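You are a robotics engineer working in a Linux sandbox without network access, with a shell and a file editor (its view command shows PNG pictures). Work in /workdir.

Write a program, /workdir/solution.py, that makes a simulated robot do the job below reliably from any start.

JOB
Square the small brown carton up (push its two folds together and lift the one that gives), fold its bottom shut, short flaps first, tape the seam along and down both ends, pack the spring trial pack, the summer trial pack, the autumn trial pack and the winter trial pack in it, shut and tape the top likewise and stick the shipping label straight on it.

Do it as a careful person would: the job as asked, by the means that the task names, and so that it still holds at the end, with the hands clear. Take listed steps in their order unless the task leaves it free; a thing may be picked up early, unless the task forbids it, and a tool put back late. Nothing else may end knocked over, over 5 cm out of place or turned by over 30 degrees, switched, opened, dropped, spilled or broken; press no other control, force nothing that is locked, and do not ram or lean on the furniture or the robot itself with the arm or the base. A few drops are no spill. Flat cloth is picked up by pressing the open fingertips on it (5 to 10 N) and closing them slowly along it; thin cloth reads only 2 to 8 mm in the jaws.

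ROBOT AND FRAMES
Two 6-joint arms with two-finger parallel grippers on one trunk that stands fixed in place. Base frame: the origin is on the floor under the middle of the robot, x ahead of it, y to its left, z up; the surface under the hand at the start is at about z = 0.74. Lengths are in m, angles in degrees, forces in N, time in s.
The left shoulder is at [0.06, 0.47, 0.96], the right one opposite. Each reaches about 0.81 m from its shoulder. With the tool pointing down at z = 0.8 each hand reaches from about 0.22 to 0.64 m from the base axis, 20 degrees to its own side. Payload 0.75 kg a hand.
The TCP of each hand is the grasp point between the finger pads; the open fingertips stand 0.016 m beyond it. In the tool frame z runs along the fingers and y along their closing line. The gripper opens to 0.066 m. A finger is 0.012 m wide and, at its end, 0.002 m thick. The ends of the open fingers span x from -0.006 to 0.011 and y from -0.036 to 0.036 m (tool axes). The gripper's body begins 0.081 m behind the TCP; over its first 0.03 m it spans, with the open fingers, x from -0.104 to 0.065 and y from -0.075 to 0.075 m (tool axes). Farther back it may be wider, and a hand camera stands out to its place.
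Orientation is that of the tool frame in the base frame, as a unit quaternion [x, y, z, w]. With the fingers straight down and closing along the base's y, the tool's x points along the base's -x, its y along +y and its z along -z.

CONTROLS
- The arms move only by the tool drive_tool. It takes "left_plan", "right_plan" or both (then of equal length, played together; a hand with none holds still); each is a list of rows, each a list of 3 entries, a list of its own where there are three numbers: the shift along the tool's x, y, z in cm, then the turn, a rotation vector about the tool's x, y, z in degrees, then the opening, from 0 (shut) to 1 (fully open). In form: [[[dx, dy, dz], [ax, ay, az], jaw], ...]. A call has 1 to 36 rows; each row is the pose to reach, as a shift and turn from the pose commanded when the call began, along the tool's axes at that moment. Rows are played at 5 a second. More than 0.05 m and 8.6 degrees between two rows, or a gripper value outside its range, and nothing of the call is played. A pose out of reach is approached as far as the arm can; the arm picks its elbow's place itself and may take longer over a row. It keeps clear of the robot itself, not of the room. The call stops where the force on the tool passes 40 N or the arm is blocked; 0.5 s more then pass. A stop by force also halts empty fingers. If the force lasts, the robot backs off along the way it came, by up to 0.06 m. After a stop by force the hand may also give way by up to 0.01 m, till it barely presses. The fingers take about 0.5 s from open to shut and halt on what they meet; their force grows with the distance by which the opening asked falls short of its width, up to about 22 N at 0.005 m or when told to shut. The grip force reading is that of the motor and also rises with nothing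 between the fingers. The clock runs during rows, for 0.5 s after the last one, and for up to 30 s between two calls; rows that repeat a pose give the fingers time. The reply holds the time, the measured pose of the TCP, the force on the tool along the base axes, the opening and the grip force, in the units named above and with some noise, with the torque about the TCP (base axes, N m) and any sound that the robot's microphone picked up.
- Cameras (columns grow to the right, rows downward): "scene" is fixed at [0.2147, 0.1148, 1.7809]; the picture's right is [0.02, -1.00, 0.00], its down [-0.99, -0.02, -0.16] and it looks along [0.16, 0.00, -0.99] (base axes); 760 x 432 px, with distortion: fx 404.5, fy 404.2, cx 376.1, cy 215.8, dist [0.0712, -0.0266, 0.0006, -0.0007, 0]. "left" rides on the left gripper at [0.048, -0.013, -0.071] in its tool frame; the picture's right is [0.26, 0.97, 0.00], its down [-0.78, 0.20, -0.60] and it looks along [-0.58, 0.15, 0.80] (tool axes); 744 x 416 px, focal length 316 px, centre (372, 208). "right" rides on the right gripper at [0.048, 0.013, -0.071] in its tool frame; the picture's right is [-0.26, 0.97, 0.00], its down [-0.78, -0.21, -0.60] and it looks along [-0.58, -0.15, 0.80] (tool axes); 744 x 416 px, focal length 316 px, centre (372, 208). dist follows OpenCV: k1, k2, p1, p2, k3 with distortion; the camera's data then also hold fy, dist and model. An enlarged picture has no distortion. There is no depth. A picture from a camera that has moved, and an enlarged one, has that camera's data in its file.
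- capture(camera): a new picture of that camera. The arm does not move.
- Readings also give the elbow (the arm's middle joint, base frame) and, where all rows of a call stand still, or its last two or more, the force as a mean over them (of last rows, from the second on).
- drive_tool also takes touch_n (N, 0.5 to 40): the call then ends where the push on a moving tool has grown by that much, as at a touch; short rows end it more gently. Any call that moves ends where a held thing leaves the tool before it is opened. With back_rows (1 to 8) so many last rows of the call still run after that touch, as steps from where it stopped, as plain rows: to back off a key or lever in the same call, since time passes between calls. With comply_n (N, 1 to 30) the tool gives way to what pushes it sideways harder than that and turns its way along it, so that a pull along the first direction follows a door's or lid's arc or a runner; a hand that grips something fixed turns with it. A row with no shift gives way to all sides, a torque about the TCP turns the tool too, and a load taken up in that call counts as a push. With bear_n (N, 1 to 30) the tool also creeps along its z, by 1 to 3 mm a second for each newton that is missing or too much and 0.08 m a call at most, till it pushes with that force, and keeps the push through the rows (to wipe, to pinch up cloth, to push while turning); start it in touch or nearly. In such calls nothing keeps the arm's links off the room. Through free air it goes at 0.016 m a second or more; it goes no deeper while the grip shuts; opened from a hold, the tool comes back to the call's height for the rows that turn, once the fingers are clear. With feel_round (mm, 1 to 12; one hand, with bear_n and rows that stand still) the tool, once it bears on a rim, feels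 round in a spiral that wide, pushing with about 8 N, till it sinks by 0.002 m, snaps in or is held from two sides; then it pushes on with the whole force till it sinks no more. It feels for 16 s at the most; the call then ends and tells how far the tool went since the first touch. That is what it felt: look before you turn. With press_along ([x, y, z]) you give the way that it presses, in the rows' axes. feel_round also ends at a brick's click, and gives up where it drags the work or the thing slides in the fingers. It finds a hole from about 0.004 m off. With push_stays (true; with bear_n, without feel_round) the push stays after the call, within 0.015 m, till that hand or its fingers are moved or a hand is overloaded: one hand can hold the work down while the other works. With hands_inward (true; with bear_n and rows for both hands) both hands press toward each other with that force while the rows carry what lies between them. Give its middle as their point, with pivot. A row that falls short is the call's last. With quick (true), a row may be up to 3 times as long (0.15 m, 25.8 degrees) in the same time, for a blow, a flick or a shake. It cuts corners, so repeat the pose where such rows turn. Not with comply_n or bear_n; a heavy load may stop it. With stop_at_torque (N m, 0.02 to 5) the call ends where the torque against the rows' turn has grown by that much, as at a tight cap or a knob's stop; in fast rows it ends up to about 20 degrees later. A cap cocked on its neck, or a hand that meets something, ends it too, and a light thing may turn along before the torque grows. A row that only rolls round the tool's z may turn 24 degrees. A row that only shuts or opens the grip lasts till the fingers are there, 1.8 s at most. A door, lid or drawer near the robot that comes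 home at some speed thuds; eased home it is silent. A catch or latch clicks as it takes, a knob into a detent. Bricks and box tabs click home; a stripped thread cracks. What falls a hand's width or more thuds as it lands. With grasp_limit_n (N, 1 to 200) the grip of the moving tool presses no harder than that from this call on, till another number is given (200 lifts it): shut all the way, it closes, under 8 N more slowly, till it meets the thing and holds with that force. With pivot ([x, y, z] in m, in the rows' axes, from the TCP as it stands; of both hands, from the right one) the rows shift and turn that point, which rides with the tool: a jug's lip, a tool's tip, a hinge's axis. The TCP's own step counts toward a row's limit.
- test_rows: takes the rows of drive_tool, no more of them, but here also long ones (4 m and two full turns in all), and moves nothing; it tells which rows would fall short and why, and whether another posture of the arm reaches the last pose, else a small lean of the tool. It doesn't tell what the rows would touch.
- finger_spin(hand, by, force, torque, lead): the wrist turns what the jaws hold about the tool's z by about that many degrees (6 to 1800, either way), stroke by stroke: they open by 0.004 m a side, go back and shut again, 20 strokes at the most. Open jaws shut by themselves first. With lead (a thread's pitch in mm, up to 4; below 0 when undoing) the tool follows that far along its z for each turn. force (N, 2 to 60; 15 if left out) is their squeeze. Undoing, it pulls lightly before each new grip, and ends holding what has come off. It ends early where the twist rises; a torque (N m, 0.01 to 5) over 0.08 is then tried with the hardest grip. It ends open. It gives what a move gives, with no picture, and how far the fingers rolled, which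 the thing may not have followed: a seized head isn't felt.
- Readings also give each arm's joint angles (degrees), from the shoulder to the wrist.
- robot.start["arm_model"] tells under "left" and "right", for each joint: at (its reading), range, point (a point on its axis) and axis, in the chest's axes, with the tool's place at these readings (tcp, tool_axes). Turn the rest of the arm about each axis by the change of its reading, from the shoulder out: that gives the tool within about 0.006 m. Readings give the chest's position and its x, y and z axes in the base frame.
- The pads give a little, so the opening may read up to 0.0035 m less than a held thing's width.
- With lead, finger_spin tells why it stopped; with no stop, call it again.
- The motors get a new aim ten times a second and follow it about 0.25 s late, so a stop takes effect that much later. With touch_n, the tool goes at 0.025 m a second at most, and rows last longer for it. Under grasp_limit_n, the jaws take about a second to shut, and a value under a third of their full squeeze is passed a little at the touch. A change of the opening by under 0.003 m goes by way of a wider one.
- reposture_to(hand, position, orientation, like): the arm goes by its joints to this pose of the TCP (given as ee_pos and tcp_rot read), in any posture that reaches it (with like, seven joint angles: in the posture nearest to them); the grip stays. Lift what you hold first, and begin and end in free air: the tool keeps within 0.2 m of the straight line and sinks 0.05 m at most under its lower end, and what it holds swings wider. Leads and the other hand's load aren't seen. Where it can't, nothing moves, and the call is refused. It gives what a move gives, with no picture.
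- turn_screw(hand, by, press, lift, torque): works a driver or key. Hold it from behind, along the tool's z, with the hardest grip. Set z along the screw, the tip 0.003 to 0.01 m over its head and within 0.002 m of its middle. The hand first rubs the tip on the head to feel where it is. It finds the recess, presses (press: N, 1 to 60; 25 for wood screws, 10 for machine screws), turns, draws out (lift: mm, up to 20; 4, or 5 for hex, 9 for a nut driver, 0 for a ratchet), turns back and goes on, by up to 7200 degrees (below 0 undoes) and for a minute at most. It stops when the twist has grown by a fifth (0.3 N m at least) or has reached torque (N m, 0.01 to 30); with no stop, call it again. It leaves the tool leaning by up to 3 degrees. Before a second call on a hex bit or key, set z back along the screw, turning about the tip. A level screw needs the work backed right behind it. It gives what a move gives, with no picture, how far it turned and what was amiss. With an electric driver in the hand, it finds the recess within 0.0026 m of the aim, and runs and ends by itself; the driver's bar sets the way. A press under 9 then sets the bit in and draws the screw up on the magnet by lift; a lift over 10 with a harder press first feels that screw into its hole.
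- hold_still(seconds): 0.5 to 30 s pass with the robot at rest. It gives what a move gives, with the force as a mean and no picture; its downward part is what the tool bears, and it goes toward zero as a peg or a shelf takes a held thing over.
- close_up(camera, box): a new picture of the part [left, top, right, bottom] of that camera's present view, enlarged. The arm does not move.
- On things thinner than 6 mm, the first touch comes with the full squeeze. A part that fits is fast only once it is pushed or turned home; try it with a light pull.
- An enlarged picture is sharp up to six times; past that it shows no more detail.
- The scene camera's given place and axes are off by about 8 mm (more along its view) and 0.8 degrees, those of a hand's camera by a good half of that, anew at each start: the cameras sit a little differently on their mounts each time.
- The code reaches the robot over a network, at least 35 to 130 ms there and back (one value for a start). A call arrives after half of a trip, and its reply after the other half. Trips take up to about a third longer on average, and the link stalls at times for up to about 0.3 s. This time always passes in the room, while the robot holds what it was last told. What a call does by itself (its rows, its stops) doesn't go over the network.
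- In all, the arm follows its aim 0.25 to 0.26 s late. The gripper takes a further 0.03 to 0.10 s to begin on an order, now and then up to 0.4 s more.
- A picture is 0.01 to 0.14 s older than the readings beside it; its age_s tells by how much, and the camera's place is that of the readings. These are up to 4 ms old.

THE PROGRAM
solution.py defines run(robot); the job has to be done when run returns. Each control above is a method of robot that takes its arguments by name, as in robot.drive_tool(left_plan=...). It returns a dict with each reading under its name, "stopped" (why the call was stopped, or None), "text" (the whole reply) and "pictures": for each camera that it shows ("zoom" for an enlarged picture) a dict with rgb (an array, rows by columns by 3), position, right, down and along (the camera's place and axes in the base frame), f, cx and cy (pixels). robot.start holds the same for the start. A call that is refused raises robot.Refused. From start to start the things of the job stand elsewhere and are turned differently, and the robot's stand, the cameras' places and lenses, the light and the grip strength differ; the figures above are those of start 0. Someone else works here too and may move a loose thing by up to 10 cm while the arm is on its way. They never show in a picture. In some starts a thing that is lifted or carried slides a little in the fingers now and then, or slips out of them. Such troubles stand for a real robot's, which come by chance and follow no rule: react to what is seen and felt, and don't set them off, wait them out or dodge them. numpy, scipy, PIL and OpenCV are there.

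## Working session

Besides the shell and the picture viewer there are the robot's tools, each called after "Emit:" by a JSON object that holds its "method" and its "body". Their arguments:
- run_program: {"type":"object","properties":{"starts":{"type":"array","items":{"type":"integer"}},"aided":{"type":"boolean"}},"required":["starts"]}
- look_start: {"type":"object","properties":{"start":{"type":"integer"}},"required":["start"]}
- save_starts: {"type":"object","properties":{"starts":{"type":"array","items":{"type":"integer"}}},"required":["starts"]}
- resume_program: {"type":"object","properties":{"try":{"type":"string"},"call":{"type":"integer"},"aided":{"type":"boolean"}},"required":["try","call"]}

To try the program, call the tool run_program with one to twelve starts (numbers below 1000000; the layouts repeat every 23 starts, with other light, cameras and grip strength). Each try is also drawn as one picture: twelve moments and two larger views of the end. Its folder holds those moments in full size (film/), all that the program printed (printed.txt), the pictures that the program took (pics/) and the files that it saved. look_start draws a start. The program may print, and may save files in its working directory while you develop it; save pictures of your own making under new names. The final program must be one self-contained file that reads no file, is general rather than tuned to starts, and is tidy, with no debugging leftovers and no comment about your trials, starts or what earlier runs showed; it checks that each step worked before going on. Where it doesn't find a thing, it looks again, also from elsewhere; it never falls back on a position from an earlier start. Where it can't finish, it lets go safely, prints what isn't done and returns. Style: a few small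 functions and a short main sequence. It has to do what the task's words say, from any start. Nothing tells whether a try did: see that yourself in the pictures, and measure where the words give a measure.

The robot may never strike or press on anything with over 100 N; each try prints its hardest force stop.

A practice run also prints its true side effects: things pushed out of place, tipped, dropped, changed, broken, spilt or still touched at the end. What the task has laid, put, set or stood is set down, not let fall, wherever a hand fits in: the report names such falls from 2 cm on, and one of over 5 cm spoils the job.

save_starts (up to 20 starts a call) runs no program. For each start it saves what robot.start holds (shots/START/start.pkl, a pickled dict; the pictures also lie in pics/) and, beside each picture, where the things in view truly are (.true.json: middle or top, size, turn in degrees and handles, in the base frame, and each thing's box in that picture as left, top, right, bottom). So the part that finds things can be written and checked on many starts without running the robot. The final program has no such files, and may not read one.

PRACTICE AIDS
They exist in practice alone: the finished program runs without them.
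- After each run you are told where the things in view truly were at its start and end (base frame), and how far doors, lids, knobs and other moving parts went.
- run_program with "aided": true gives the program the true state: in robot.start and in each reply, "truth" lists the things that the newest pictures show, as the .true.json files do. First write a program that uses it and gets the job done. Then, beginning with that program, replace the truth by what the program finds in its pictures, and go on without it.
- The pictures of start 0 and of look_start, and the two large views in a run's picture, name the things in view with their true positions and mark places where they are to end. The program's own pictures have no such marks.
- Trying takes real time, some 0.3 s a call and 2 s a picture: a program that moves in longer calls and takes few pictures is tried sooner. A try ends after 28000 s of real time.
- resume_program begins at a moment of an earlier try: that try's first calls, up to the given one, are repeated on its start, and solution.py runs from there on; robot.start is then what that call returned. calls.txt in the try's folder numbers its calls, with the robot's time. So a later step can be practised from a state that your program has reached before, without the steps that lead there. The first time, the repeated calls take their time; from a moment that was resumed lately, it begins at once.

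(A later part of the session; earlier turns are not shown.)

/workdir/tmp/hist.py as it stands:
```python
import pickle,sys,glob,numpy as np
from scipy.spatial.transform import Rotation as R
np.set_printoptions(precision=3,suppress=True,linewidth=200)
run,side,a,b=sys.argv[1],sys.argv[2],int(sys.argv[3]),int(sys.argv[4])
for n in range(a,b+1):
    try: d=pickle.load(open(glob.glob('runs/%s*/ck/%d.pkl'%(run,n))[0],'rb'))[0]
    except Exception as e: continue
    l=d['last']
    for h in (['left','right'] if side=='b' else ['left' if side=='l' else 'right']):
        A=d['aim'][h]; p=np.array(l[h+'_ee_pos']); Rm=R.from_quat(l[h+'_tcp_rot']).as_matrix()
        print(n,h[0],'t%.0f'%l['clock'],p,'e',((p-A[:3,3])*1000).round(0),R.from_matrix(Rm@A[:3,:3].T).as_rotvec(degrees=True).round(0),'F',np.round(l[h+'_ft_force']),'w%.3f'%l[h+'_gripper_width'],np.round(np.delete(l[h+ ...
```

```bash
cd /workdir; for s in 8 10 14; do echo "== $s"; sed -n '/== 4/,$p' runs/075_start$s/log.txt | grep -v tube | cut -c1-130 | head -14; done; N=$(grep -m1 -o '#[0-9]* drive_tool: stopped' runs/075_start8/log.txt | tr -dc 0-9); python3 tmp/hist.py 075_start8 b $((N-6)) $((N)) | cut -c1-120 | uniq -f3;  N=$(grep -m1 -o '#[0-9]* drive_tool: stopped' runs/075_start14/log.txt | tr -dc 0-9); python3 tmp/hist.py 075_start14 b $((N-4)) $((N)) | cut -c1-120
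```

```text
== 8
== 4 squaring the carton up
    0 2 [ 0.411 -0.063] -87 [-10  28  11] [ -1 -21   1]
    10 2 [ 0.411 -0.064] -87 [-9 26  9] [  0 -23  -4]
  #59 drive_tool: stopped in row 3 (right hand): the arm was blocked; the commanded pose is now the measured | 
PRINT square up: stopped in row 3 (right hand): the arm was blocked; the commanded pose is now the measured one
    0 2 [ 0.407 -0.058] -87 [-9 25 10] [ -1 -18  -1]
    10 2 [ 0.407 -0.058] -87 [-9 24  6] [  0 -20  -3]
    20 2 [ 0.409 -0.058] -87 [-8 24  7] [  1 -23  -2]
  #89 drive_tool: stopped in row 3 (right hand): the arm was blocked; the commanded pose is now the measured | 
PRINT square up: stopped in row 3 (right hand): the arm was blocked; the commanded pose is now the measured one
GAVE UP squaring the carton up stopped in row 3 (right hand): the arm was blocked; the commanded pose is now the measured one
== 10
== 4 squaring the carton up
    0 2 [ 0.394 -0.047] -86 [-11  27  14] [  1 -20  -1]
    10 2 [ 0.395 -0.045] -86 [-8 24 10] [  2 -21  -2]
  #65 drive_tool: stopped in row 3 (right hand): the arm was blocked (hand on something outside); the comman | 
PRINT square up: stopped in row 3 (right hand): the arm was blocked (hand on something outside); the commanded pose is now the mea
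    0 2 [ 0.398 -0.064] -85 [-4  4  2] [-1 -1 -3]
    10 2 [ 0.398 -0.064] -85 [-2  2  1] [ 0  0 -3]
    20 2 [ 0.398 -0.064] -85 [-1  2  1] [-1  0 -3]
    30 2 [ 0.398 -0.065] -85 [2 0 6] [ 1  0 -3]
    45 2 [ 0.398 -0.065] -85 [ 2 -3  2] [ 0  0 -3]
    60 2 [ 0.4   -0.065] -86 [0 0 1] [ 0  0 -2]
    76 2 [ 0.4   -0.065] -86 [ 0 -1  2] [-4 -3 -1]
    50 2 [ 0.4   -0.065] -86 [ 1 -1  1] [ 5  2 -1]
PRINT square up: the carton has sprung back
== 14
== 4 squaring the carton up
    0 2 [ 0.45  -0.028] -88 [-4  8  4] [-2 -5 -3]
    10 2 [ 0.449 -0.025] -89 [-3  7  7] [ 0 -4 -4]
    20 2 [ 0.45  -0.024] -88 [-5  9 12] [ 0 -8 -5]
    30 2 [ 0.453 -0.025] -88 [-1  8 13] [ 1 -9 -5]
    45 2 [ 0.456 -0.024] -87 [-4 10 16] [  2 -10  -4]
    60 2 [ 0.46  -0.021] -86 [-4 10 16] [  1 -16  -1]
  #66 drive_tool: stopped in row 5 (right hand): the arm was blocked (hand on something outside); the comman | 
PRINT square up: stopped in row 5 (right hand): the arm was blocked (hand on something outside); the commanded pose is now the mea
    0 2 [ 0.459 -0.041] -90 [-8 17  5] [ -3 -14   0]
    10 2 [ 0.459 -0.039] -91 [-6 16  2] [  0 -14  -4]
    20 2 [ 0.461 -0.036] -91 [-5 18  2] [  0 -16  -1]
    30 2 [ 0.464 -0.036] -91 [ 0 17 10] [  0 -17  -2]
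    45 2 [ 0.467 -0.035] -90 [-1 15  8] [  0 -20   1]
53 l t82 [0.399 0.067 0.758] e [ 8. -8. -0.] [-1. -2. -0.] F [-1.  2. -0.] w0.000 [47 43 87 14 38 40] stopped in row 9 (
53 r t82 [ 0.431 -0.338  0.78 ] e [3. 5. 4.] [ 1. -0. -1.] F [-2. -1. -1.] w0.000 [ 15  26 112  14  40   0] stopped in r
54 l t85 [0.399 0.068 0.759] e [ 8. -8.  0.] [-1. -2. -1.] F [-2.  2. -0.] w0.000 [47 43 87 14 38 40] stopped in row 10 
54 r t85 [ 0.434 -0.338  0.757] e [ 6.  5. -0.] [ 1. -1. -1.] F [-1. -0.  2.] w0.000 [ 15  30 112  15  36  -2] stopped i
55 l t87 [0.409 0.057 0.761] e [30. 26. -2.] [ 1. -1.  2.] F [-10.  28.  11.] w0.000 [47 45 80 10 43 47] 
55 r t87 [ 0.427 -0.332  0.756] e [ 15. -43.  -8.] [-0.  0. -4.] F [ -1. -21.   1.] w0.000 [ 17  30 112  12  37   6] 
56 l t87 [0.409 0.057 0.761] e [30. 26. -2.] [ 1. -1.  2.] F [-10.  28.  11.] w0.000 [47 45 80 10 43 47] 
56 r t87 [ 0.427 -0.332  0.756] e [ 15. -43.  -8.] [-0.  0. -4.] F [ -1. -21.   1.] w0.000 [ 17  30 112  12  37   6] 
57 l t88 [0.411 0.057 0.761] e [32. 28. -5.] [ 2. -1.  2.] F [-9. 26.  9.] w0.000 [47 46 80 10 44 47] 
57 r t88 [ 0.427 -0.331  0.771] e [ 16. -50. -13.] [-1.  1. -4.] F [  0. -23.  -4.] w0.000 [ 17  28 112  11  40   8] 
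58 l t88 [0.411 0.057 0.761] e [32. 28. -5.] [ 2. -1.  2.] F [-9. 26.  9.] w0.000 [47 46 80 10 44 47] 
58 r t88 [ 0.427 -0.331  0.771] e [ 16. -50. -13.] [-1.  1. -4.] F [  0. -23.  -4.] w0.000 [ 17  28 112  11  40   8] 
59 l t90 [0.411 0.056 0.761] e [0. 0. 0.] [0. 0. 0.] F [ 0. -2.  3.] w0.000 [47 46 79 10 44 47] stopped in row 3 (right 
59 r t90 [ 0.429 -0.33   0.781] e [0. 0. 0.] [0. 0. 0.] F [-0.  0.  2.] w0.000 [ 17  27 111  10  41   9] stopped in row 
62 l t98 [0.443 0.051 0.77 ] e [10.  2. 13.] [-0. -1.  0.] F [-4. 10. 16.] w0.000 [39 45 86 51 32  3] 
62 r t98 [ 0.471 -0.283  0.836] e [ 15. -35. -12.] [-1.  1. -3.] F [  2. -10.  -4.] w0.000 [21 28 95  9 56 15] 
63 l t98 [0.443 0.051 0.77 ] e [10.  2. 13.] [-0. -1.  0.] F [-4. 10. 16.] w0.000 [39 45 86 51 32  3] 
63 r t98 [ 0.471 -0.283  0.836] e [ 15. -35. -12.] [-1.  1. -3.] F [  2. -10.  -4.] w0.000 [21 28 95  9 56 15] 
64 l t99 [0.445 0.055 0.77 ] e [11.  2. 15.] [-1. -1.  0.] F [-4. 10. 16.] w0.000 [ 38  45  89  63  32 -10] 
64 r t99 [ 0.481 -0.276  0.86 ] e [ 25. -53. -10.] [-1.  0. -4.] F [  1. -16.  -1.] w0.000 [22 27 91  7 60 19] 
65 l t99 [0.445 0.055 0.77 ] e [11.  2. 15.] [-1. -1.  0.] F [-4. 10. 16.] w0.000 [ 38  45  89  63  32 -10] 
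65 r t99 [ 0.481 -0.276  0.86 ] e [ 25. -53. -10.] [-1.  0. -4.] F [  1. -16.  -1.] w0.000 [22 27 91  7 60 19] 
66 l t101 [0.451 0.062 0.772] e [0. 0. 0.] [0. 0. 0.] F [-2.  1. -0.] w0.000 [ 36  45  90  68  33 -16] stopped in row 5 
66 r t101 [ 0.494 -0.265  0.882] e [0. 0. 0.] [0. 0. 0.] F [3. 1. 0.] w0.000 [23 27 86  6 63 22] stopped in row 5 (right
```

```bash
cd /workdir && for r in runs/0{09,10,11,12,13,14,15,16,17,18,22,23,24}_*; do echo "== ${r#runs/} $(grep -o 'hands_inward\|bear_n=[0-9]*' $r/solution.py | sort -u | tr '\n' ' ') $(grep -o 'left wall turns[^;]*way' $r/printed.txt 2>/dev/null | tail -c 30) max lw: $(grep -o '\b[lr]w=[0-9.]*' $r/log.txt | cut -d= -f2 | tr '\n' ' ' | cut -c1-110)"; done; sed -n '/^def run/,$p' runs/012_start20/solution.py | cut -c1-230 | head -30
```

```text
== 009_start20   max lw: 2 2 2 2 2 2 2 2 2 
== 010_start20   max lw: 2 2 2 2 2 2 2 2 2 
== 011_start20   max lw: 2.0 2.0 2.0 2.0 2.0 2.0 2.0 2.0 
== 012_start20   max lw: 2.0 2.0 2.0 2.0 2.0 2.0 2.0 2.0 2.0 2.0 2.0 2.0 2.0 2.0 2.0 2.0 2.0 2.0 
== 013_start9   max lw: 2.0 2.0 2.0 2.0 2.0 2.0 2.0 2.0 2.0 2.0 2.0 2.0 2.0 2.0 2.0 2.0 2.0 2.0 
== 014_start9   max lw: 2.0 2.0 2.0 2.0 2.9 2.0 2.0 2.0 2.0 2.0 2.0 2.0 2.0 2.0 2.1 2.0 2.0 2.0 2.0 5.3 
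== 015_start9   max lw: 2.0 2.0 2.0 2.1 2.1 2.0 2.0 2.0 
== 016_start9   max lw: 
== 017_start32   max lw: 
== 017_start55   max lw: 
== 017_start78   max lw: 
== 017_start9   max lw: 2.0 2.0 2.0 2.0 2.0 
== 018_start11   max lw: 2.0 2.3 2.0 2.0 2.0 2.0 
== 018_start8   max lw: 
== 022_start11   max lw: 2.7 12.0 19.2 17.8 43.4 60.3 60.3 34.1 34.1 36.6 36.6 18.0 18.0 18.0 18.0 
== 023_start11   max lw: 2.0 2.3 10.6 17.9 17.9 17.9 17.9 
== 023_start16   max lw: 2.0 2.1 10.6 2.0 2.0 
== 024_start11   max lw: 2.0 78.1 
== 024_start8   max lw: 2.7 
def run(robot):
    g,_=begin(robot)
    g.move(tool([0.4,0.3,1.0],-Z,x=-X),tool([0.4,-0.42,1.0],-Z,x=-X)); g.look('scene')
    def CF():
        c=g.robot.truth['C']; return shift(c['centre'][0],c['centre'][1],0.74)@turn(Z,c['yaw'])
    C=CF()
    # look at both folds from the robot's side, low down
    for h,u in (('right',0.26),('right',0.04)):
        g.go(h,C@tip([u,-0.15,0.06],[0,0.5,-1],x=[0,-1,0]))
        g.go(h,C@tip([u,-0.14,0.012],[0,0.5,-1],x=[0,-1,0]))
        peek(g,apply(C,[u,-0.1,0.007]),70,cam=h)
        g.go(h,C@tip([u,-0.15,0.08],[0,0.5,-1],x=[0,-1,0]))
    def P(side,u,z,tilt,mode):
        s=1 if side=='left' else -1
        return C@tip([u,0,z],[s*sind(tilt),0,-cosd(tilt)],x=[-s,0,0] if mode=='x' else [0,-1,0])
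    for (ml,tl,jl),(mr,tr,jr),lift in [(('x',0,0.7),('x',0,0.7),'left'),(('x',30,0.0),('x',42,0.0),'left'),(('y',30,0.0),('x',42,0.5),'right')]:
        log('VARIANT',ml,tl,mr,tr,lift)
        C=CF()
        g.move([(P('left',-0.13,0.1,tl,ml),jl),P('left',-0.13,0.02,tl,ml)],[(P('right',0.28,0.1,tr,mr),jr),P('right',0.28,0.02,tr,mr)])
        z0={}
        for h,u,t,m in (('left',-0.13,tl,ml),('right',0.28,tr,mr)):
            g.go(h,P(h,u,-0.02,t,m),step=0.004,touch_n=6)
            z0[h]=apply(g.aim[h],[0,0,TIP])[2]-0.74
        log(z0); zl,zr=z0['left']+0.001,z0['right']+0.002
        for d,dz in ((0.012,0),(0.025,0),(0.04,0.0),(0.055,0.003),(0.06,0.02),(0.06,0.045)):
            g.move(P('left',-0.13+d*0.9,zl+d*0.03+dz*(lift=='left'),tl,ml),P('right',0.28-d*1.1,zr+d*0.03+dz*(lift=='right'),tr,mr),step=0.005); st(g,d)
            if g.robot.truth['C left wall']['now']>4: break
        peek(g,[0.4,-0.1,0.78],200)
        if g.robot.truth['C left wall']['now']>4: break
        g.move([P('left',-0.09,zl,tl,ml),P('left',-0.14,zl+0.003,tl,ml),P('left',-0.14,0.1,tl,ml)],[P('right',0.24,zr,tr,mr),P('right',0.285,zr+0.003,tr,mr),P('right',0.285,0.1,tr,mr)],step=0.015)
```

```bash
cd /workdir && ls && wc -l src/*.py && cat b.sh d.sh && cat src/core.py src/things.py
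```

```text
__pycache__
b.sh
d.sh
l.sh
pics
runs
shots
solution.py
src
start0
tmp
   82 src/aided.py
  182 src/core.py
  161 src/dev.py
   78 src/dev0.py
  688 src/job.py
  114 src/rig.py
   16 src/things.py
 1321 total
#!/bin/bash
# build solution.py for an experiment: b.sh 'job(robot,...)'
cd /workdir; rm -f tmp/counter; cat src/core.py src/things.py src/rig.py $(ls src/eye.py 2>/dev/null) src/job.py src/dev.py src/aided.py > solution.py; printf "def run(robot):\n    $1\n" >> solution.py; python3 -m py_compile solution.py && date
#!/bin/bash
cd /workdir; cat src/core.py src/things.py src/rig.py $(ls src/eye.py 2>/dev/null) src/job.py src/dev.py > tmp/dry.py; echo "$1" >> tmp/dry.py; python3 tmp/dry.py
import re

import cv2
import numpy as np
from scipy.optimize import least_squares
from scipy.spatial.transform import Rotation

SIDES = ("left", "right")
TABLE = 0.74
TIP = 0.016                      # fingertips beyond the TCP
JAW = 0.066                      # widest opening
LIMITS = np.array([[-175, 175], [-104, 70], [2, 178], [-175, 175], [-105, 126], [-175, 175]], float)
UPPER, CRANK, FORE, HAND = 0.3059, 11.23, 0.3, 0.2
X, Y, Z = np.eye(3)
EASY = np.array([0, 0, 90, 0, 60, 0.0])


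class Failed(Exception):
    """A step of the job cannot be done."""


class Stopped(Failed):
    """A move has ended early."""


class Slipped(Failed):
    """What a hand carried has left it."""


# ---------------------------------------------------------------- geometry

def unit(v):
    v = np.asarray(v, float)
    return v / np.linalg.norm(v)


def wrap(a, period=360.0):
    return (a + period / 2) % period - period / 2


def sind(a):
    return np.sin(np.radians(a))


def cosd(a):
    return np.cos(np.radians(a))


def heading(v):
    return float(np.degrees(np.arctan2(v[1], v[0])))


def shift(*p):
    T = np.eye(4)
    T[:3, 3] = p[0] if len(p) == 1 else p
    return T


def turn(axis, angle, about=(0, 0, 0)):
    T = np.eye(4)
    T[:3, :3] = cv2.Rodrigues(unit(axis) * np.radians(angle))[0]
    T[:3, 3] = np.asarray(about, float) - T[:3, :3] @ about
    return T


def rotvec(T):
    return Rotation.from_matrix(T[:3, :3]).as_rotvec(degrees=True)


def twist(v):
    """Pose from a shift (m) and a rotation vector (degrees)."""
    T = shift(v[:3])
    T[:3, :3] = cv2.Rodrigues(np.radians(np.asarray(v[3:6], float)))[0]
    return T


def inv(T):
    return np.linalg.inv(T)


def apply(T, points):
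    return np.asarray(points, float) @ T[:3, :3].T + T[:3, 3]


def tool(p, z, x=None, y=None):
    """Pose at p with its z axis along z and its x (or y) axis as near as may be to the one given."""
    z = unit(z)
    y = unit(np.cross(z, x)) if y is None else unit(np.cross(z, np.cross(y, z)))
    T = shift(p)
    T[:3, :3] = np.column_stack([np.cross(y, z), y, z])
    return T


def tip(p, z, x=None, y=None):
    """Like tool, but p is where the fingertips are."""
    return tool(p, z, x, y) @ shift(0, 0, -TIP)


def place(x, y, yaw=0.0, z=TABLE):
    return shift(x, y, z) @ turn(Z, yaw)


def lifted(T, height):
    return shift(0, 0, height) @ T


def close(A, B, distance, angle):
    return np.linalg.norm(A[:2, 3] - B[:2, 3]) < distance and abs(wrap(heading(A[:3, 0]) - heading(B[:3, 0]))) < angle


# -------------------------------------------------------------- kinematics

def mirror(side):
    return 1.0 if side == "right" else -1.0


def shoulder(side):
    return np.array([0.06, -0.47 * mirror(side), 0.96])


def links(side, q):
    """Frames of the elbow, the wrist and the TCP for joint angles q."""
    s = mirror(side)
    elbow = shift(shoulder(side)) @ turn(Z, s * q[0]) @ turn(Y, q[1]) @ shift(UPPER * sind(CRANK), 0, UPPER * cosd(CRANK))
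    wrist = elbow @ turn(Y, q[2] - 90) @ shift(FORE, 0, 0) @ turn(X, s * q[3]) @ turn(Y, q[4])
    return elbow, wrist, wrist @ turn(X, s * q[5]) @ shift(HAND, 0, 0) @ turn(Y, 90)


def joints(side, T, near):
    """Joint angles for the pose T that continue from the angles near; None if it is too far away."""
    s = mirror(side)
    w = T[:3, 3] - HAND * T[:3, 2] - shoulder(side)
    d = np.linalg.norm(w)
    if not 0.05 < d < UPPER + FORE - 0.002:
        return None
    yaw = heading(w)
    lean = heading([w[2], np.hypot(w[0], w[1])]) - np.degrees(np.arccos((UPPER**2 + d * d - FORE**2) / (2 * UPPER * d)))
    pitch = lean + 90 - np.degrees(np.arccos((UPPER**2 + FORE**2 - d * d) / (2 * UPPER * FORE)))
    M = turn(Y, -pitch) @ turn(Z, -yaw) @ T @ turn(Y, -90)
    a, b, c = heading([-M[2, 0], M[1, 0]]), np.degrees(np.arccos(np.clip(M[0, 0], -1, 1))), heading([M[0, 2], M[0, 1]])
    options = [np.array([s * yaw, lean - CRANK, pitch + 90 - lean + CRANK,
                         near[3] + wrap(s * a + k - near[3]), -b if k else b, near[5] + wrap(s * c + k - near[5])])
               for k in (0, 180)]
    return min(options, key=lambda q: np.abs(q - near).sum())


def posture(side, T, flipped=False):
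    """Joint angles for the pose T with the wrist bent the usual way, or the other way."""
    q = joints(side, T, np.zeros(6))
    if q is not None and (q[4] < 0) != flipped:
        q[3:] = wrap(q[3] + 180), -q[4], wrap(q[5] + 180)
    return q


def margin(q):
    """Degrees to the nearest joint limit."""
    return -99.0 if q is None else float(min((q - LIMITS[:, 0]).min(), (LIMITS[:, 1] - q).min()))


def between(A, B, step, angle, count=None):
    """Poses from A (left out) to B: a straight line, the fingers swinging the shortest way while they roll."""
    axis = np.cross(A[:3, 2], B[:3, 2])
    swing = heading([A[:3, 2] @ B[:3, 2], np.linalg.norm(axis)])
    axis = axis if swing > 1e-6 else X
    roll = heading((turn(axis, swing) @ A)[:3, :3].T @ B[:3, 0])
    n = count or int(max(1, np.ceil(np.linalg.norm(B[:3, 3] - A[:3, 3]) / step), np.ceil(np.hypot(swing, roll) / angle)))
    poses = []
    for t in np.arange(1, n + 1) / n:
        T = turn(axis, swing * t) @ A @ turn(Z, roll * t)
        T[:3, 3] = A[:3, 3] + t * (B[:3, 3] - A[:3, 3])
        poses.append(T)
    return poses


def follow(side, poses, q):
    """The least margin to the joint limits along the poses, and the joint angles at their end."""
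    worst = 99.0
    for T in poses:
        p = joints(side, T, q)
        worst = min(worst, margin(p))
        q = q if p is None else p
    return worst, q


# ------------------------------------------------------------------ things

LENGTH, WIDTH, HEIGHT, FLAP, BOARD = 0.22, 0.15, 0.101, 0.075, 0.0035
HINGE = (0.1118, 0.0768)               # from the carton's middle to the hinges of its short and its long flaps
UPRIGHT = place(0.34, 0, -90, TABLE + HEIGHT + 0.004)           # frames at the height of the upper hinges
UPSIDE_DOWN = place(0.34, 0, -90, TABLE + HEIGHT + FLAP + 0.001)
OPEN, FOLDED, SHUT = "open", "folded", "shut"
PACKS = ("spring", "summer", "autumn", "winter")
PACK = np.array([0.052, 0.09, 0.04])
LABEL = (0.114, 0.076)
FEEDER = np.array([0.145, 0.125, 0.075])
BODY = np.array([[x, y * side, z] for side in (-1, 0, 1) for x, y, z in (                # corners of the gripper's body
    (0.015, 0.075, -0.068), (-0.015, 0.075, -0.068), (0.068, 0.03, -0.065), (0.045, 0.03, -0.05), (-0.104, 0.02, -0.09), (-0.06, 0.02, -0.09))])
HANDLE, ROLLER = np.array([-0.078, -0.024, 0]), np.array([0.106, -0.06, 0])     # from the middle of the gun's roll
```

```bash
cd /workdir && cat src/rig.py
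```

```text
# ------------------------------------------------------------------ motion

class Rig:
    """The robot, moved by poses in the base frame."""
    load = None

    def __init__(self, robot):
        self.robot = robot
        self.last = robot.start
        self.load = None
        self.aim = {s: self.pose(s) for s in SIDES}
        self.jaw = {s: float(np.clip(round(self.width(s) / JAW, 1), 0, 1)) for s in SIDES}

    def pose(self, side):
        T = shift(self.last[side + "_ee_pos"])
        T[:3, :3] = Rotation.from_quat(self.last[side + "_tcp_rot"]).as_matrix()
        return T

    def angles(self, side):
        return np.delete(np.array(self.last[side + "_joint angles"], float), 2)

    def width(self, side):
        return self.last[side + "_gripper_width"]

    def force(self, side):
        return np.array(self.last[side + "_ft_force"])

    def legs(self, side, ways, step, angle):
        """Rows (pose, opening) for each of the ways; a way is a pose, an opening, both, or None to wait."""
        A, jaw, q, legs = self.aim[side], self.jaw[side], self.angles(side), []
        for way in ways:
            B, jaw = way if isinstance(way, tuple) else (A, jaw) if way is None else (A, way) if np.isscalar(way) else (way, jaw)
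            poses = between(A, B, step, angle)
            worst, q = follow(side, poses, q)
            if worst < 0:
                self.warn(side, worst, B, q)
            legs.append((A, B, len(poses), jaw))
            A = B
        return legs

    def warn(self, *a):
        pass

    def move(self, left=None, right=None, step=0.03, angle=7.0, **options):
        """Take one or both hands through their ways, in step with each other. Returns False if stopped early."""
        plans = {s: w if isinstance(w, list) else [w] for s, w in zip(SIDES, (left, right)) if w is not None}
        count = max(len(w) for w in plans.values())
        legs = {s: self.legs(s, w + [None] * (count - len(w)), step, angle) for s, w in plans.items()}
        rows = {s: [] for s in plans}
        for k in range(count):
            n = max(legs[s][k][2] for s in plans)
            for s in plans:
                A, B, _, jaw = legs[s][k]
                rows[s] += [(T, jaw) for T in between(A, B, step, angle, n)]
        total = len(next(iter(rows.values())))
        size = int(np.ceil(total / np.ceil(total / 36)))
        return all(self.play({s: r[k:k + size] for s, r in rows.items()}, options) for k in range(0, total, size))

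    def go(self, side, *ways, **options):
        return self.move(**{side: list(ways)}, **options)

    def glide(self, jaw=None, rate=8.0, **goals):
        """Go through free air to a goal (pose, joint angles) for one or both hands, turning all joints evenly."""
        starts = {s: joints(s, self.aim[s], self.angles(s)) for s in goals}
        starts = {s: self.angles(s) if q is None else q for s, q in starts.items()}
        if any(margin(q) < 0 for _, q in goals.values()):
            raise Failed("a pose is out of reach")
        count = int(1 + max(np.abs(q - starts[s]).max() / rate for s, (_, q) in goals.items()))
        paths = {s: [links(s, starts[s] + (q - starts[s]) * k / count)[2] for k in range(1, count)] + [T] for s, (T, q) in goals.items()}
        self.move(**{s: [(T, self.jaw[s] if jaw is None else jaw) for T in path] for s, path in paths.items()}, step=0.045, angle=8.3)

    def fly(self, left=None, right=None, jaw=None):
        self.glide(jaw, **{s: (T, posture(s, T)) for s, T in zip(SIDES, (left, right)) if T is not None})

    def play(self, rows, options):
        plans = {}
        for s, r in rows.items():
            steps = [(inv(self.aim[s]) @ T, jaw) for T, jaw in r]
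            plans[s + "_plan"] = [[(100 * D[:3, 3]).tolist(), rotvec(D).tolist(), float(jaw)] for D, jaw in steps]
        self.last = self.robot.drive_tool(**plans, **options)
        text, why = self.last["text"], self.last["stopped"]
        stopped, before = "out of reach" in text or why, dict(self.aim)
        for s, r in rows.items():
            self.aim[s], self.jaw[s] = self.reached(s, r) if stopped else r[-1]
        if stopped and "row's line" not in text:
            self.aim.update({s: self.pose(s) for s in (SIDES if why else rows)})
        if why and "held thing left" in why:
            if self.load:
                load, self.load = self.load, None
                raise Slipped(load + " has slipped out of the fingers")
            done = int(re.search(r"row (\d+)", why).group(1))
            return self.move(**{s: rows[s][done - 1:] or rows[s][-1:] if s in rows else before[s] for s in SIDES}, **options)
        if stopped and not options.get("touch_n"):
            raise Stopped(why or "a pose is out of reach")
        return not stopped

    def reached(self, side, rows):
        """The point of the rows' path nearest to where the tool stopped."""
        now, A, near = self.pose(side), self.aim[side], []
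        for B, jaw in rows:
            near += [(T, jaw) for T in [A] + between(A, B, 0.001, 0.5)]
            A = B
        return min(near, key=lambda r: np.linalg.norm(r[0][:3, 3] - now[:3, 3]) + 0.002 * np.linalg.norm(rotvec(inv(r[0]) @ now)))

    def look(self, camera):
        return self.robot.capture(camera=camera)["pictures"][camera]

    def repose(self, side, T, q):
        """Go to a pose by the joints, ending in the posture nearest to the joint angles q."""
        self.last = self.robot.reposture_to(hand=side, position=T[:3, 3].tolist(), like=np.insert(q, 2, 0).tolist(),
                                            orientation=Rotation.from_matrix(T[:3, :3]).as_quat().tolist())
        self.aim[side] = T
```

```bash
cd /workdir && sed -n 1,330p src/job.py
```

```text
# ------------------------------------------------------------ shared moves

PARK = {"left": (0.27, 0.43, 1.02), "right": (0.27, -0.43, 1.02)}
OPENING = (0.40, -0.05, -90, 0.13)     # x, y, heading and least distance from the table's edge: for the flat carton,
FOLDING = (0.34, 0.005, -86, 0.07)     # for work on its flaps
TAPING = (0.38, -0.113, -42, 0.11)     # and along its seam


def site(eye, x, y, yaw, room):
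    return place(max(x, eye.edge + room), y, yaw)


def finger(p, toward, lean, roll=0.0):
    """Fingertips at p, pointing down and leaning toward a heading; at no roll the hand's camera is underneath."""
    return shift(p) @ turn(Z, toward) @ turn(Y, 180 - lean) @ turn(Z, roll) @ shift(0, 0, -TIP)


def inward(side):
    """Heading, in the carton's frame, from a hand's own end of the carton to its middle."""
    return 90 + 90 * mirror(side)


def both(rig, pose, *ways, **options):
    """Move both hands alike; pose(side, *way) gives a hand's pose and opening for each of the ways."""
    rig.move(**{s: [pose(s, *way) for way in ways] for s in SIDES}, **options)


def feel(rig, side, way, force=6):
    """Move until something is touched; False if nothing is."""
    return not rig.go(side, shift(way) @ rig.aim[side], step=0.004, touch_n=force)


def settle(rig, side, T, tolerance=0.002):
    """Bring the measured pose to T by aiming off; returns that offset, which also holds for poses nearby."""
    for _ in range(4):
        error = T[:3, 3] - rig.pose(side)[:3, 3]
        twisted = rotvec(T @ inv(rig.pose(side)))
        if np.linalg.norm(error) < tolerance and np.linalg.norm(twisted) < 2.5:
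            break
        A = twist([0, 0, 0, *(0.7 * twisted)]) @ rig.aim[side]
        A[:3, 3] = rig.aim[side][:3, 3] + 0.9 * error
        rig.go(side, A)
    return rig.aim[side] @ inv(T)


def park(rig, *sides):
    rig.fly(**{s: finger(PARK[s], 0, 10) for s in sides or SIDES}, jaw=1.0)


def let_go(rig):
    """Ease the fingers open, draw both hands back and park them."""
    rig.load = None
    back = {s: rig.pose(s) @ shift(0, 0, -0.05) for s in SIDES}
    for ways in ({s: (rig.pose(s), min(1.0, rig.width(s) / JAW + 0.25)) for s in SIDES}, back,
                 {s: lifted(T, max(0.0, 1.03 - T[2, 3])) for s, T in back.items()}):
        try:
            rig.move(**ways, step=0.012)
        except Stopped:
            continue
    park(rig)


def persist(rig, eye, step, *arguments, tries=3):
    """Do a step; where it goes wrong, let go and start it afresh from what is then seen."""
    for left in reversed(range(tries)):
        try:
            return step(rig, eye, *arguments)
        except Failed as trouble:
            print("%s: %s" % (step.__name__.replace("_", " "), trouble))
            let_go(rig)
            if not left:
                raise


def approach(rig, find, T, hover, jaw=1.0):
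    """Bring both hands to hover(side, T) and look again, following the thing if it has been moved."""
    for _ in range(4):
        rig.fly(**{s: hover(s, T) for s in SIDES}, jaw=jaw)
        T, before = find(T), T
        if close(T, before, 0.015, 6):
            return T
    raise Failed("the carton does not stay where it was seen")


# ------------------------------------------------------------------- packs

def outline(P, size, n=5):
    """Points all over the footprint of a thing."""
    grid = np.linspace(-0.5, 0.5, n)
    return apply(P, [[a * size[0], b * size[1], 0] for a in grid for b in grid])


def gap(P, size, points):
    """Least distance from the points to a block that stands at P."""
    p = apply(inv(P), points) - [0, 0, size[2] / 2]
    return np.linalg.norm(np.maximum(np.abs(p) - np.array(size) / 2, 0), axis=1).min()


def strain(T, others=()):
    """How hard a pose is for the left arm: zero in the middle of its range and well clear of other things."""
    q, body = posture("left", T), apply(T, BODY)
    room = min([body[:, 2].min() - TABLE] + [gap(P, size, body) for P, size in others])
    if margin(q) < 2 or room < 0.004:
        return np.inf
    return max(0, 45 - q[2]) + max(0, 25 - margin(q)) + max(0, 20 - q[4]) + 0.03 * abs(q[5]) + max(0, 30 - 1500 * room)


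def easiest(P, grips, others=()):
    """Of grips (cost, pose in the pack's frame), the pose that suits the arm best, and what it costs in all."""
    best = None, np.inf
    for cost, grip in sorted(grips, key=lambda g: g[0]):
        if cost < best[1]:
            cost += max(strain(P @ grip, others), strain(lifted(P @ grip @ shift(0, 0, -0.075), 0.05)))
            best = (grip, cost) if cost < best[1] else best
    return best


def any_grips(size):
    return [(0.4 * abs(lean) + 1.5 * abs(tilt) + 300 * abs(off),
             turn(Z, way) @ shift(off, 0, size[2] - 0.004) @ turn(X, tilt) @ turn(Y, 180 - lean))
            for way in (90, -90) for lean in range(-49, 50, 7) for tilt in (0, -6, 6, -11, 11, -16, 16) for off in (0, -0.022, 0.022)]


def packing_grips(size):
    """Upright and off the pack's middle, so that the gripper's body fits between the carton's short flaps."""
    return [(0, turn(Z, way) @ shift(0.022, 0, size[2]) @ turn(Y, 180)) for way in (90, -90)]


def obstacles(eye, name):
    return [eye.pack(n) for n in PACKS if n != name and not eye.packed(n)] + [(lifted(eye.label(), -FEEDER[2]) @ shift(0.014, 0, 0), FEEDER)]


def take_pack(rig, eye, name, grips, others):
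    """Lift a pack with the left hand; returns its size and the grip."""
    def over(P, back):
        return P @ grip @ shift(0, 0, -back)

    P, size = eye.pack(name)
    for _ in range(4):
        grip = easiest(P, grips(size), others)[0]
        if grip is None:
            raise Failed("the %s pack is out of reach" % name)
        rig.fly(lifted(over(P, 0.075), 0.05), jaw=1.0)
        rig.go("left", over(P, 0.075))
        P, before = eye.pack_by_hand(name, P, size), P
        if close(P, before, 0.025, 15):
            break
        rig.go("left", lifted(rig.aim["left"], 0.05))
    settle(rig, "left", over(P, 0.04))
    if feel(rig, "left", 0.04 * over(P, 0)[:3, 2], 14):
        raise Failed("a finger has come down on the %s pack" % name)
    rig.go("left", 0.0)
    if abs(rig.width("left") - size[0]) > 0.008:
        raise Failed("the %s pack is not between the fingers" % name)
    rig.load = "the %s pack" % name
    rig.go("left", lifted(over(P, 0), 0.03), lifted(over(P, 0.06), 0.07), step=0.015)
    return size, grip


def free_spot(eye, others, size, grip):
    """A place on the left of the table with room for the fingers, from where the pack can be packed."""
    points = np.vstack([outline(P, s) for P, s in others])

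    def room(P):
        x, y, _ = outline(P, size, 2).T
        return min(gap(P, size + [0.035, 0, 0], points), x.min() - eye.edge, 0.485 - y.max(), y.min() - 0.185)

    def worth(P):
        return 2000 * min(room(P), 0.025) - strain(P @ grip, others) - easiest(P, packing_grips(size), others)[1]

    spots = [place(x, y, yaw) for x in np.arange(0.27, 0.6, 0.02) for y in np.arange(0.22, 0.46, 0.02) for yaw in range(-180, 180, 30)]
    return max(sorted(spots, key=room)[-300:], key=worth)


def set_aside(rig, eye, name):
    """Move a pack that lies where the carton needs room, or that cannot be packed from where it lies."""
    (P, size), others = eye.pack(name), obstacles(eye, name)
    if outline(P, size, 2)[:, 1].min() > 0.18 and easiest(P, packing_grips(size), others)[1] < 45:
        return
    size, grip = take_pack(rig, eye, name, any_grips, others)
    grip = tool(grip[:3, 3], grip[:3, 2] * [0, 1, 1], y=X * np.sign(grip[0, 1]))
    T = free_spot(eye, others, size, grip) @ grip
    rig.fly(lifted(T, 0.12))
    rig.go("left", lifted(T, 0.02), step=0.02)
    settle(rig, "left", lifted(T, 0.02), 0.004)
    feel(rig, "left", -0.03 * Z)
    rig.load = None
    rig.go("left", 1.0)
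    rig.go("left", lifted(rig.aim["left"], 0.1), step=0.025)
    park(rig, "left")


def spread_flap(rig, eye):
    """Bend the far long flap outward, while the other hand holds the near one, so that the gripper fits in."""
    def at(side, B, out, z, jaw=0.4):
        return B @ finger([0, -mirror(side) * (HINGE[1] + out), z], inward(side), 25 if side == "right" else 38, 180), jaw

    if eye.box(UPRIGHT, OPEN)[1]["far"] < -12:
        return
    B = approach(rig, lambda B: eye.box(B, OPEN)[0], eye.box(UPRIGHT, OPEN)[0], lambda s, B: at(s, B, 0, 0.14)[0])
    for far, near, step in (([(0, 0.09, 1), (0, 0.048, 1)], [(0, 0.09, 1), (0, 0.028, 1)], 0.015),
                            ([(0.012, 0.047), (0.042, 0.038), (0.066, 0.022), (0.066, 0.022)], [(0.012, 0.028), (0.038, 0.028), (0.045, 0.028)], 0.008),
                            ([(0.042, 0.038), (0.022, 0.046), (0.022, 0.12, 0.8)], [(0.02, 0.028), (0, 0.03), (0, 0.12, 0.8)], 0.012)):
        rig.move([at("left", B, *w) for w in far], [at("right", B, *w) for w in near], step=step)
    park(rig)
    if eye.box(B, OPEN)[1]["far"] > -12:
        raise Failed("the long flap has not stayed open")


def pack(rig, eye, name, piles):
    """Set a pack on the lower of the two piles (their heights) at the carton's ends."""
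    end = min(piles, key=piles.get)
    if eye.packed(name):
        piles[end] += PACK[2]
        return
    B = eye.box(UPRIGHT, OPEN)[0]
    size, _ = take_pack(rig, eye, name, packing_grips, obstacles(eye, name))
    low = 0.004 - HEIGHT + piles[end] + size[2]

    def at(u, z):
        v, lean = np.interp(z, [-0.047, 0.013], [0.002, 0.014]), np.interp(z, [0.06, 0.14], [0, 14])
        return B @ shift(0, v, z) @ turn([0.5, -1, 0], lean) @ turn(Z, 90 + 90 * end) @ shift(0.022 - u, 0, 0) @ turn(Y, 180)

    rig.go("left", lifted(rig.aim["left"], 0.09), step=0.025)
    rig.fly(at(0.035, 0.15))
    off = settle(rig, "left", at(0.035, 0.135), 0.003)
    rig.go("left", off @ at(0.035, low + 0.09), off @ at(0.035, low + 0.055), step=0.018)
    rig.go("left", off @ at(0.058, low + 0.048), off @ at(0.058, low + 0.02), off @ at(0.058, low), None, step=0.01)
    rig.load = None
    rig.go("left", 1.0)
    rig.go("left", off @ at(0.056, low + 0.03), off @ at(0.04, low + 0.06), off @ at(0.04, 0.14), step=0.02)
    park(rig, "left")
    if not eye.packed(name):
        raise Failed("the %s pack is not in the carton" % name)
    piles[end] += size[2]


# --------------------------------------------------- squaring the carton up

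def drag_flat(rig, eye):
    """Press on the flat carton with both hands and slide it to where it is opened."""
    goal = site(eye, *OPENING)
    for _ in range(5):
        C = eye.flat()
        if close(C, goal, 0.025, 7):
            return C
        by = np.clip(wrap(heading(goal[:3, 0]) - heading(C[:3, 0])), -52, 52)

        def at(side, C, t, z):
            a, b = apply(C, [0.075, 0, 0.012]), apply(goal, [0.075, 0, 0.012])
            toward = 90 * mirror(side) + by * (t - 0.5)
            return finger(a + t * (b - a) + [-0.1 * cosd(toward), -0.1 * sind(toward), z], 50 * mirror(side), 25)

        C = approach(rig, eye.flat, C, lambda s, C: at(s, C, 0, 0.1), 0.0)
        both(rig, at, (C, 0, 0.018))
        depth = {}
        for s in SIDES:
            if not feel(rig, s, -0.045 * Z):
                raise Failed("the flat carton is not under the fingers")
            depth[s] = rig.aim[s][2, 3] - at(s, C, 0, 0)[2, 3] - 0.013
        both(rig, lambda s, t: at(s, C, t, depth[s]), *[(t,) for t in np.linspace(0, 1, 7)], (1,), step=0.012)
        both(rig, at, (C, 1, 0.1))
        park(rig)
    raise Failed("the flat carton has not followed the hands")


def block(C, push, z, lean=15):
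    """The shut left hand at the left fold; it aims a little toward the robot, as a push deflects it the other way."""
    return C @ finger([push - LENGTH / 2, -0.7 * max(push, 0), z], 0, lean, -90), 0.0


def table_level(rig, side, T):
    """By how much a hand has to aim higher than T to just touch the table."""
    if not feel(rig, side, -0.045 * Z):
        raise Failed("the table is not under the fingers")
    return rig.aim[side][2, 3] - T[2, 3]


def push_folds(rig, eye):
    """Push the two folds together and lift the right one, which gives; the carton then stays a little open."""
    def lift(C, angle, push, z, lean=8):
        fold = np.array([LENGTH / 2 + WIDTH * cosd(angle), 0, WIDTH * sind(angle)])
        return C @ finger(fold - push * unit(fold + LENGTH / 2 * X) + [0, -0.3 * max(push, 0), z], 180, lean, 90), 0.0

    def beside(side, C, z):
        return block(C, -0.022, z) if side == "left" else lift(C, 0, -0.022, z)

    C = approach(rig, eye.flat, drag_flat(rig, eye), lambda s, C: beside(s, C, 0.1)[0], 0.0)
    both(rig, beside, (C, 0.02))
    left, right = (table_level(rig, s, beside(s, C, 0)[0]) for s in SIDES)
    for angle, push, up, lean, press, rise in ((0, 0.022, 0.004, 15, 0.034, 0.007), (10, 0.024, 0.007, 15, 0.039, 0.003),
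                                               (20, 0.024, 0.007, 15, 0.041, -0.001), (30, 0.022, 0.006, 28, 0.037, -0.005),
                                               (45, 0.015, 0.003, 35, 0.025, -0.005), (60, 0.012, 0.002, 39, 0.02, -0.007),
                                               (76, 0.01, 0.002, 42, 0.013, -0.009), (50, 0.004, 0.002, 42, 0, -0.012)):
        rig.move(block(C, push, left + up, lean), lift(C, angle, press, right + rise), step=0.008, angle=4); eye.note(angle)
    rig.go("right", lift(C, 25, -0.012, -0.008), lift(C, 25, -0.035, 0), step=0.012)
    rig.move(block(C, -0.05, 0.11, 25), lift(C, 25, -0.035, 0.08), step=0.02)
    park(rig)


def overbend(rig, eye, C, start):
    """Raise the right fold between the open fingers and, bearing down on it, swing the carton well past square."""
    def astride(C, angle, push, drop):
        steep = max(angle, 60)
        u = LENGTH / 2 + WIDTH * cosd(angle) - min(drop, 0.027) * cosd(steep) / sind(steep)
        return C @ finger([u - push, 0, max(0.025, WIDTH * sind(angle) - drop)], 180, 30, 90) @ shift(0, JAW / 2, 0), 1.0

    def beside(side, C, z):
        return block(C, -0.022, z, 30) if side == "left" else astride(C, start, -0.035, 0.045 - z)

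    C = approach(rig, lambda C: eye.tube(C)[0], C, lambda s, C: beside(s, C, 0.1)[0])
    both(rig, beside, (C, 0.02))
    level = table_level(rig, "left", beside("left", C, 0)[0]) + 0.002
    for angle, push, drop in ((start, 0.012, 0.025), (45, 0.016, 0.027), (60, 0.016, 0.032), (72, 0.014, 0.036), (83, 0.009, 0.04)):
        if angle >= start:
            rig.move(block(C, 0.008, level, 42), astride(C, angle, push, drop), step=0.008); eye.note(angle)
    rig.go("left", block(C, -0.04, 0.015, 42), block(C, -0.12, 0.11, 30), step=0.015); eye.note(84)
    rig.go("right", *[astride(C, angle, 0.005, 0.041) for angle in (95, 110, 125, 140)], step=0.008); eye.note(140)
    rig.go("right", *[astride(C, *way) for way in ((120, 0, 0.027), (100, -0.005, 0.02), (80, -0.015, 0.01), (80, -0.03, -0.05))], step=0.012)
    park(rig)


def square_up(rig, eye):
    if eye.tube()[1] < 12:
        push_folds(rig, eye)
    C, angle = eye.tube()
    if 12 <= angle < 65:
        overbend(rig, eye, C, angle)
```

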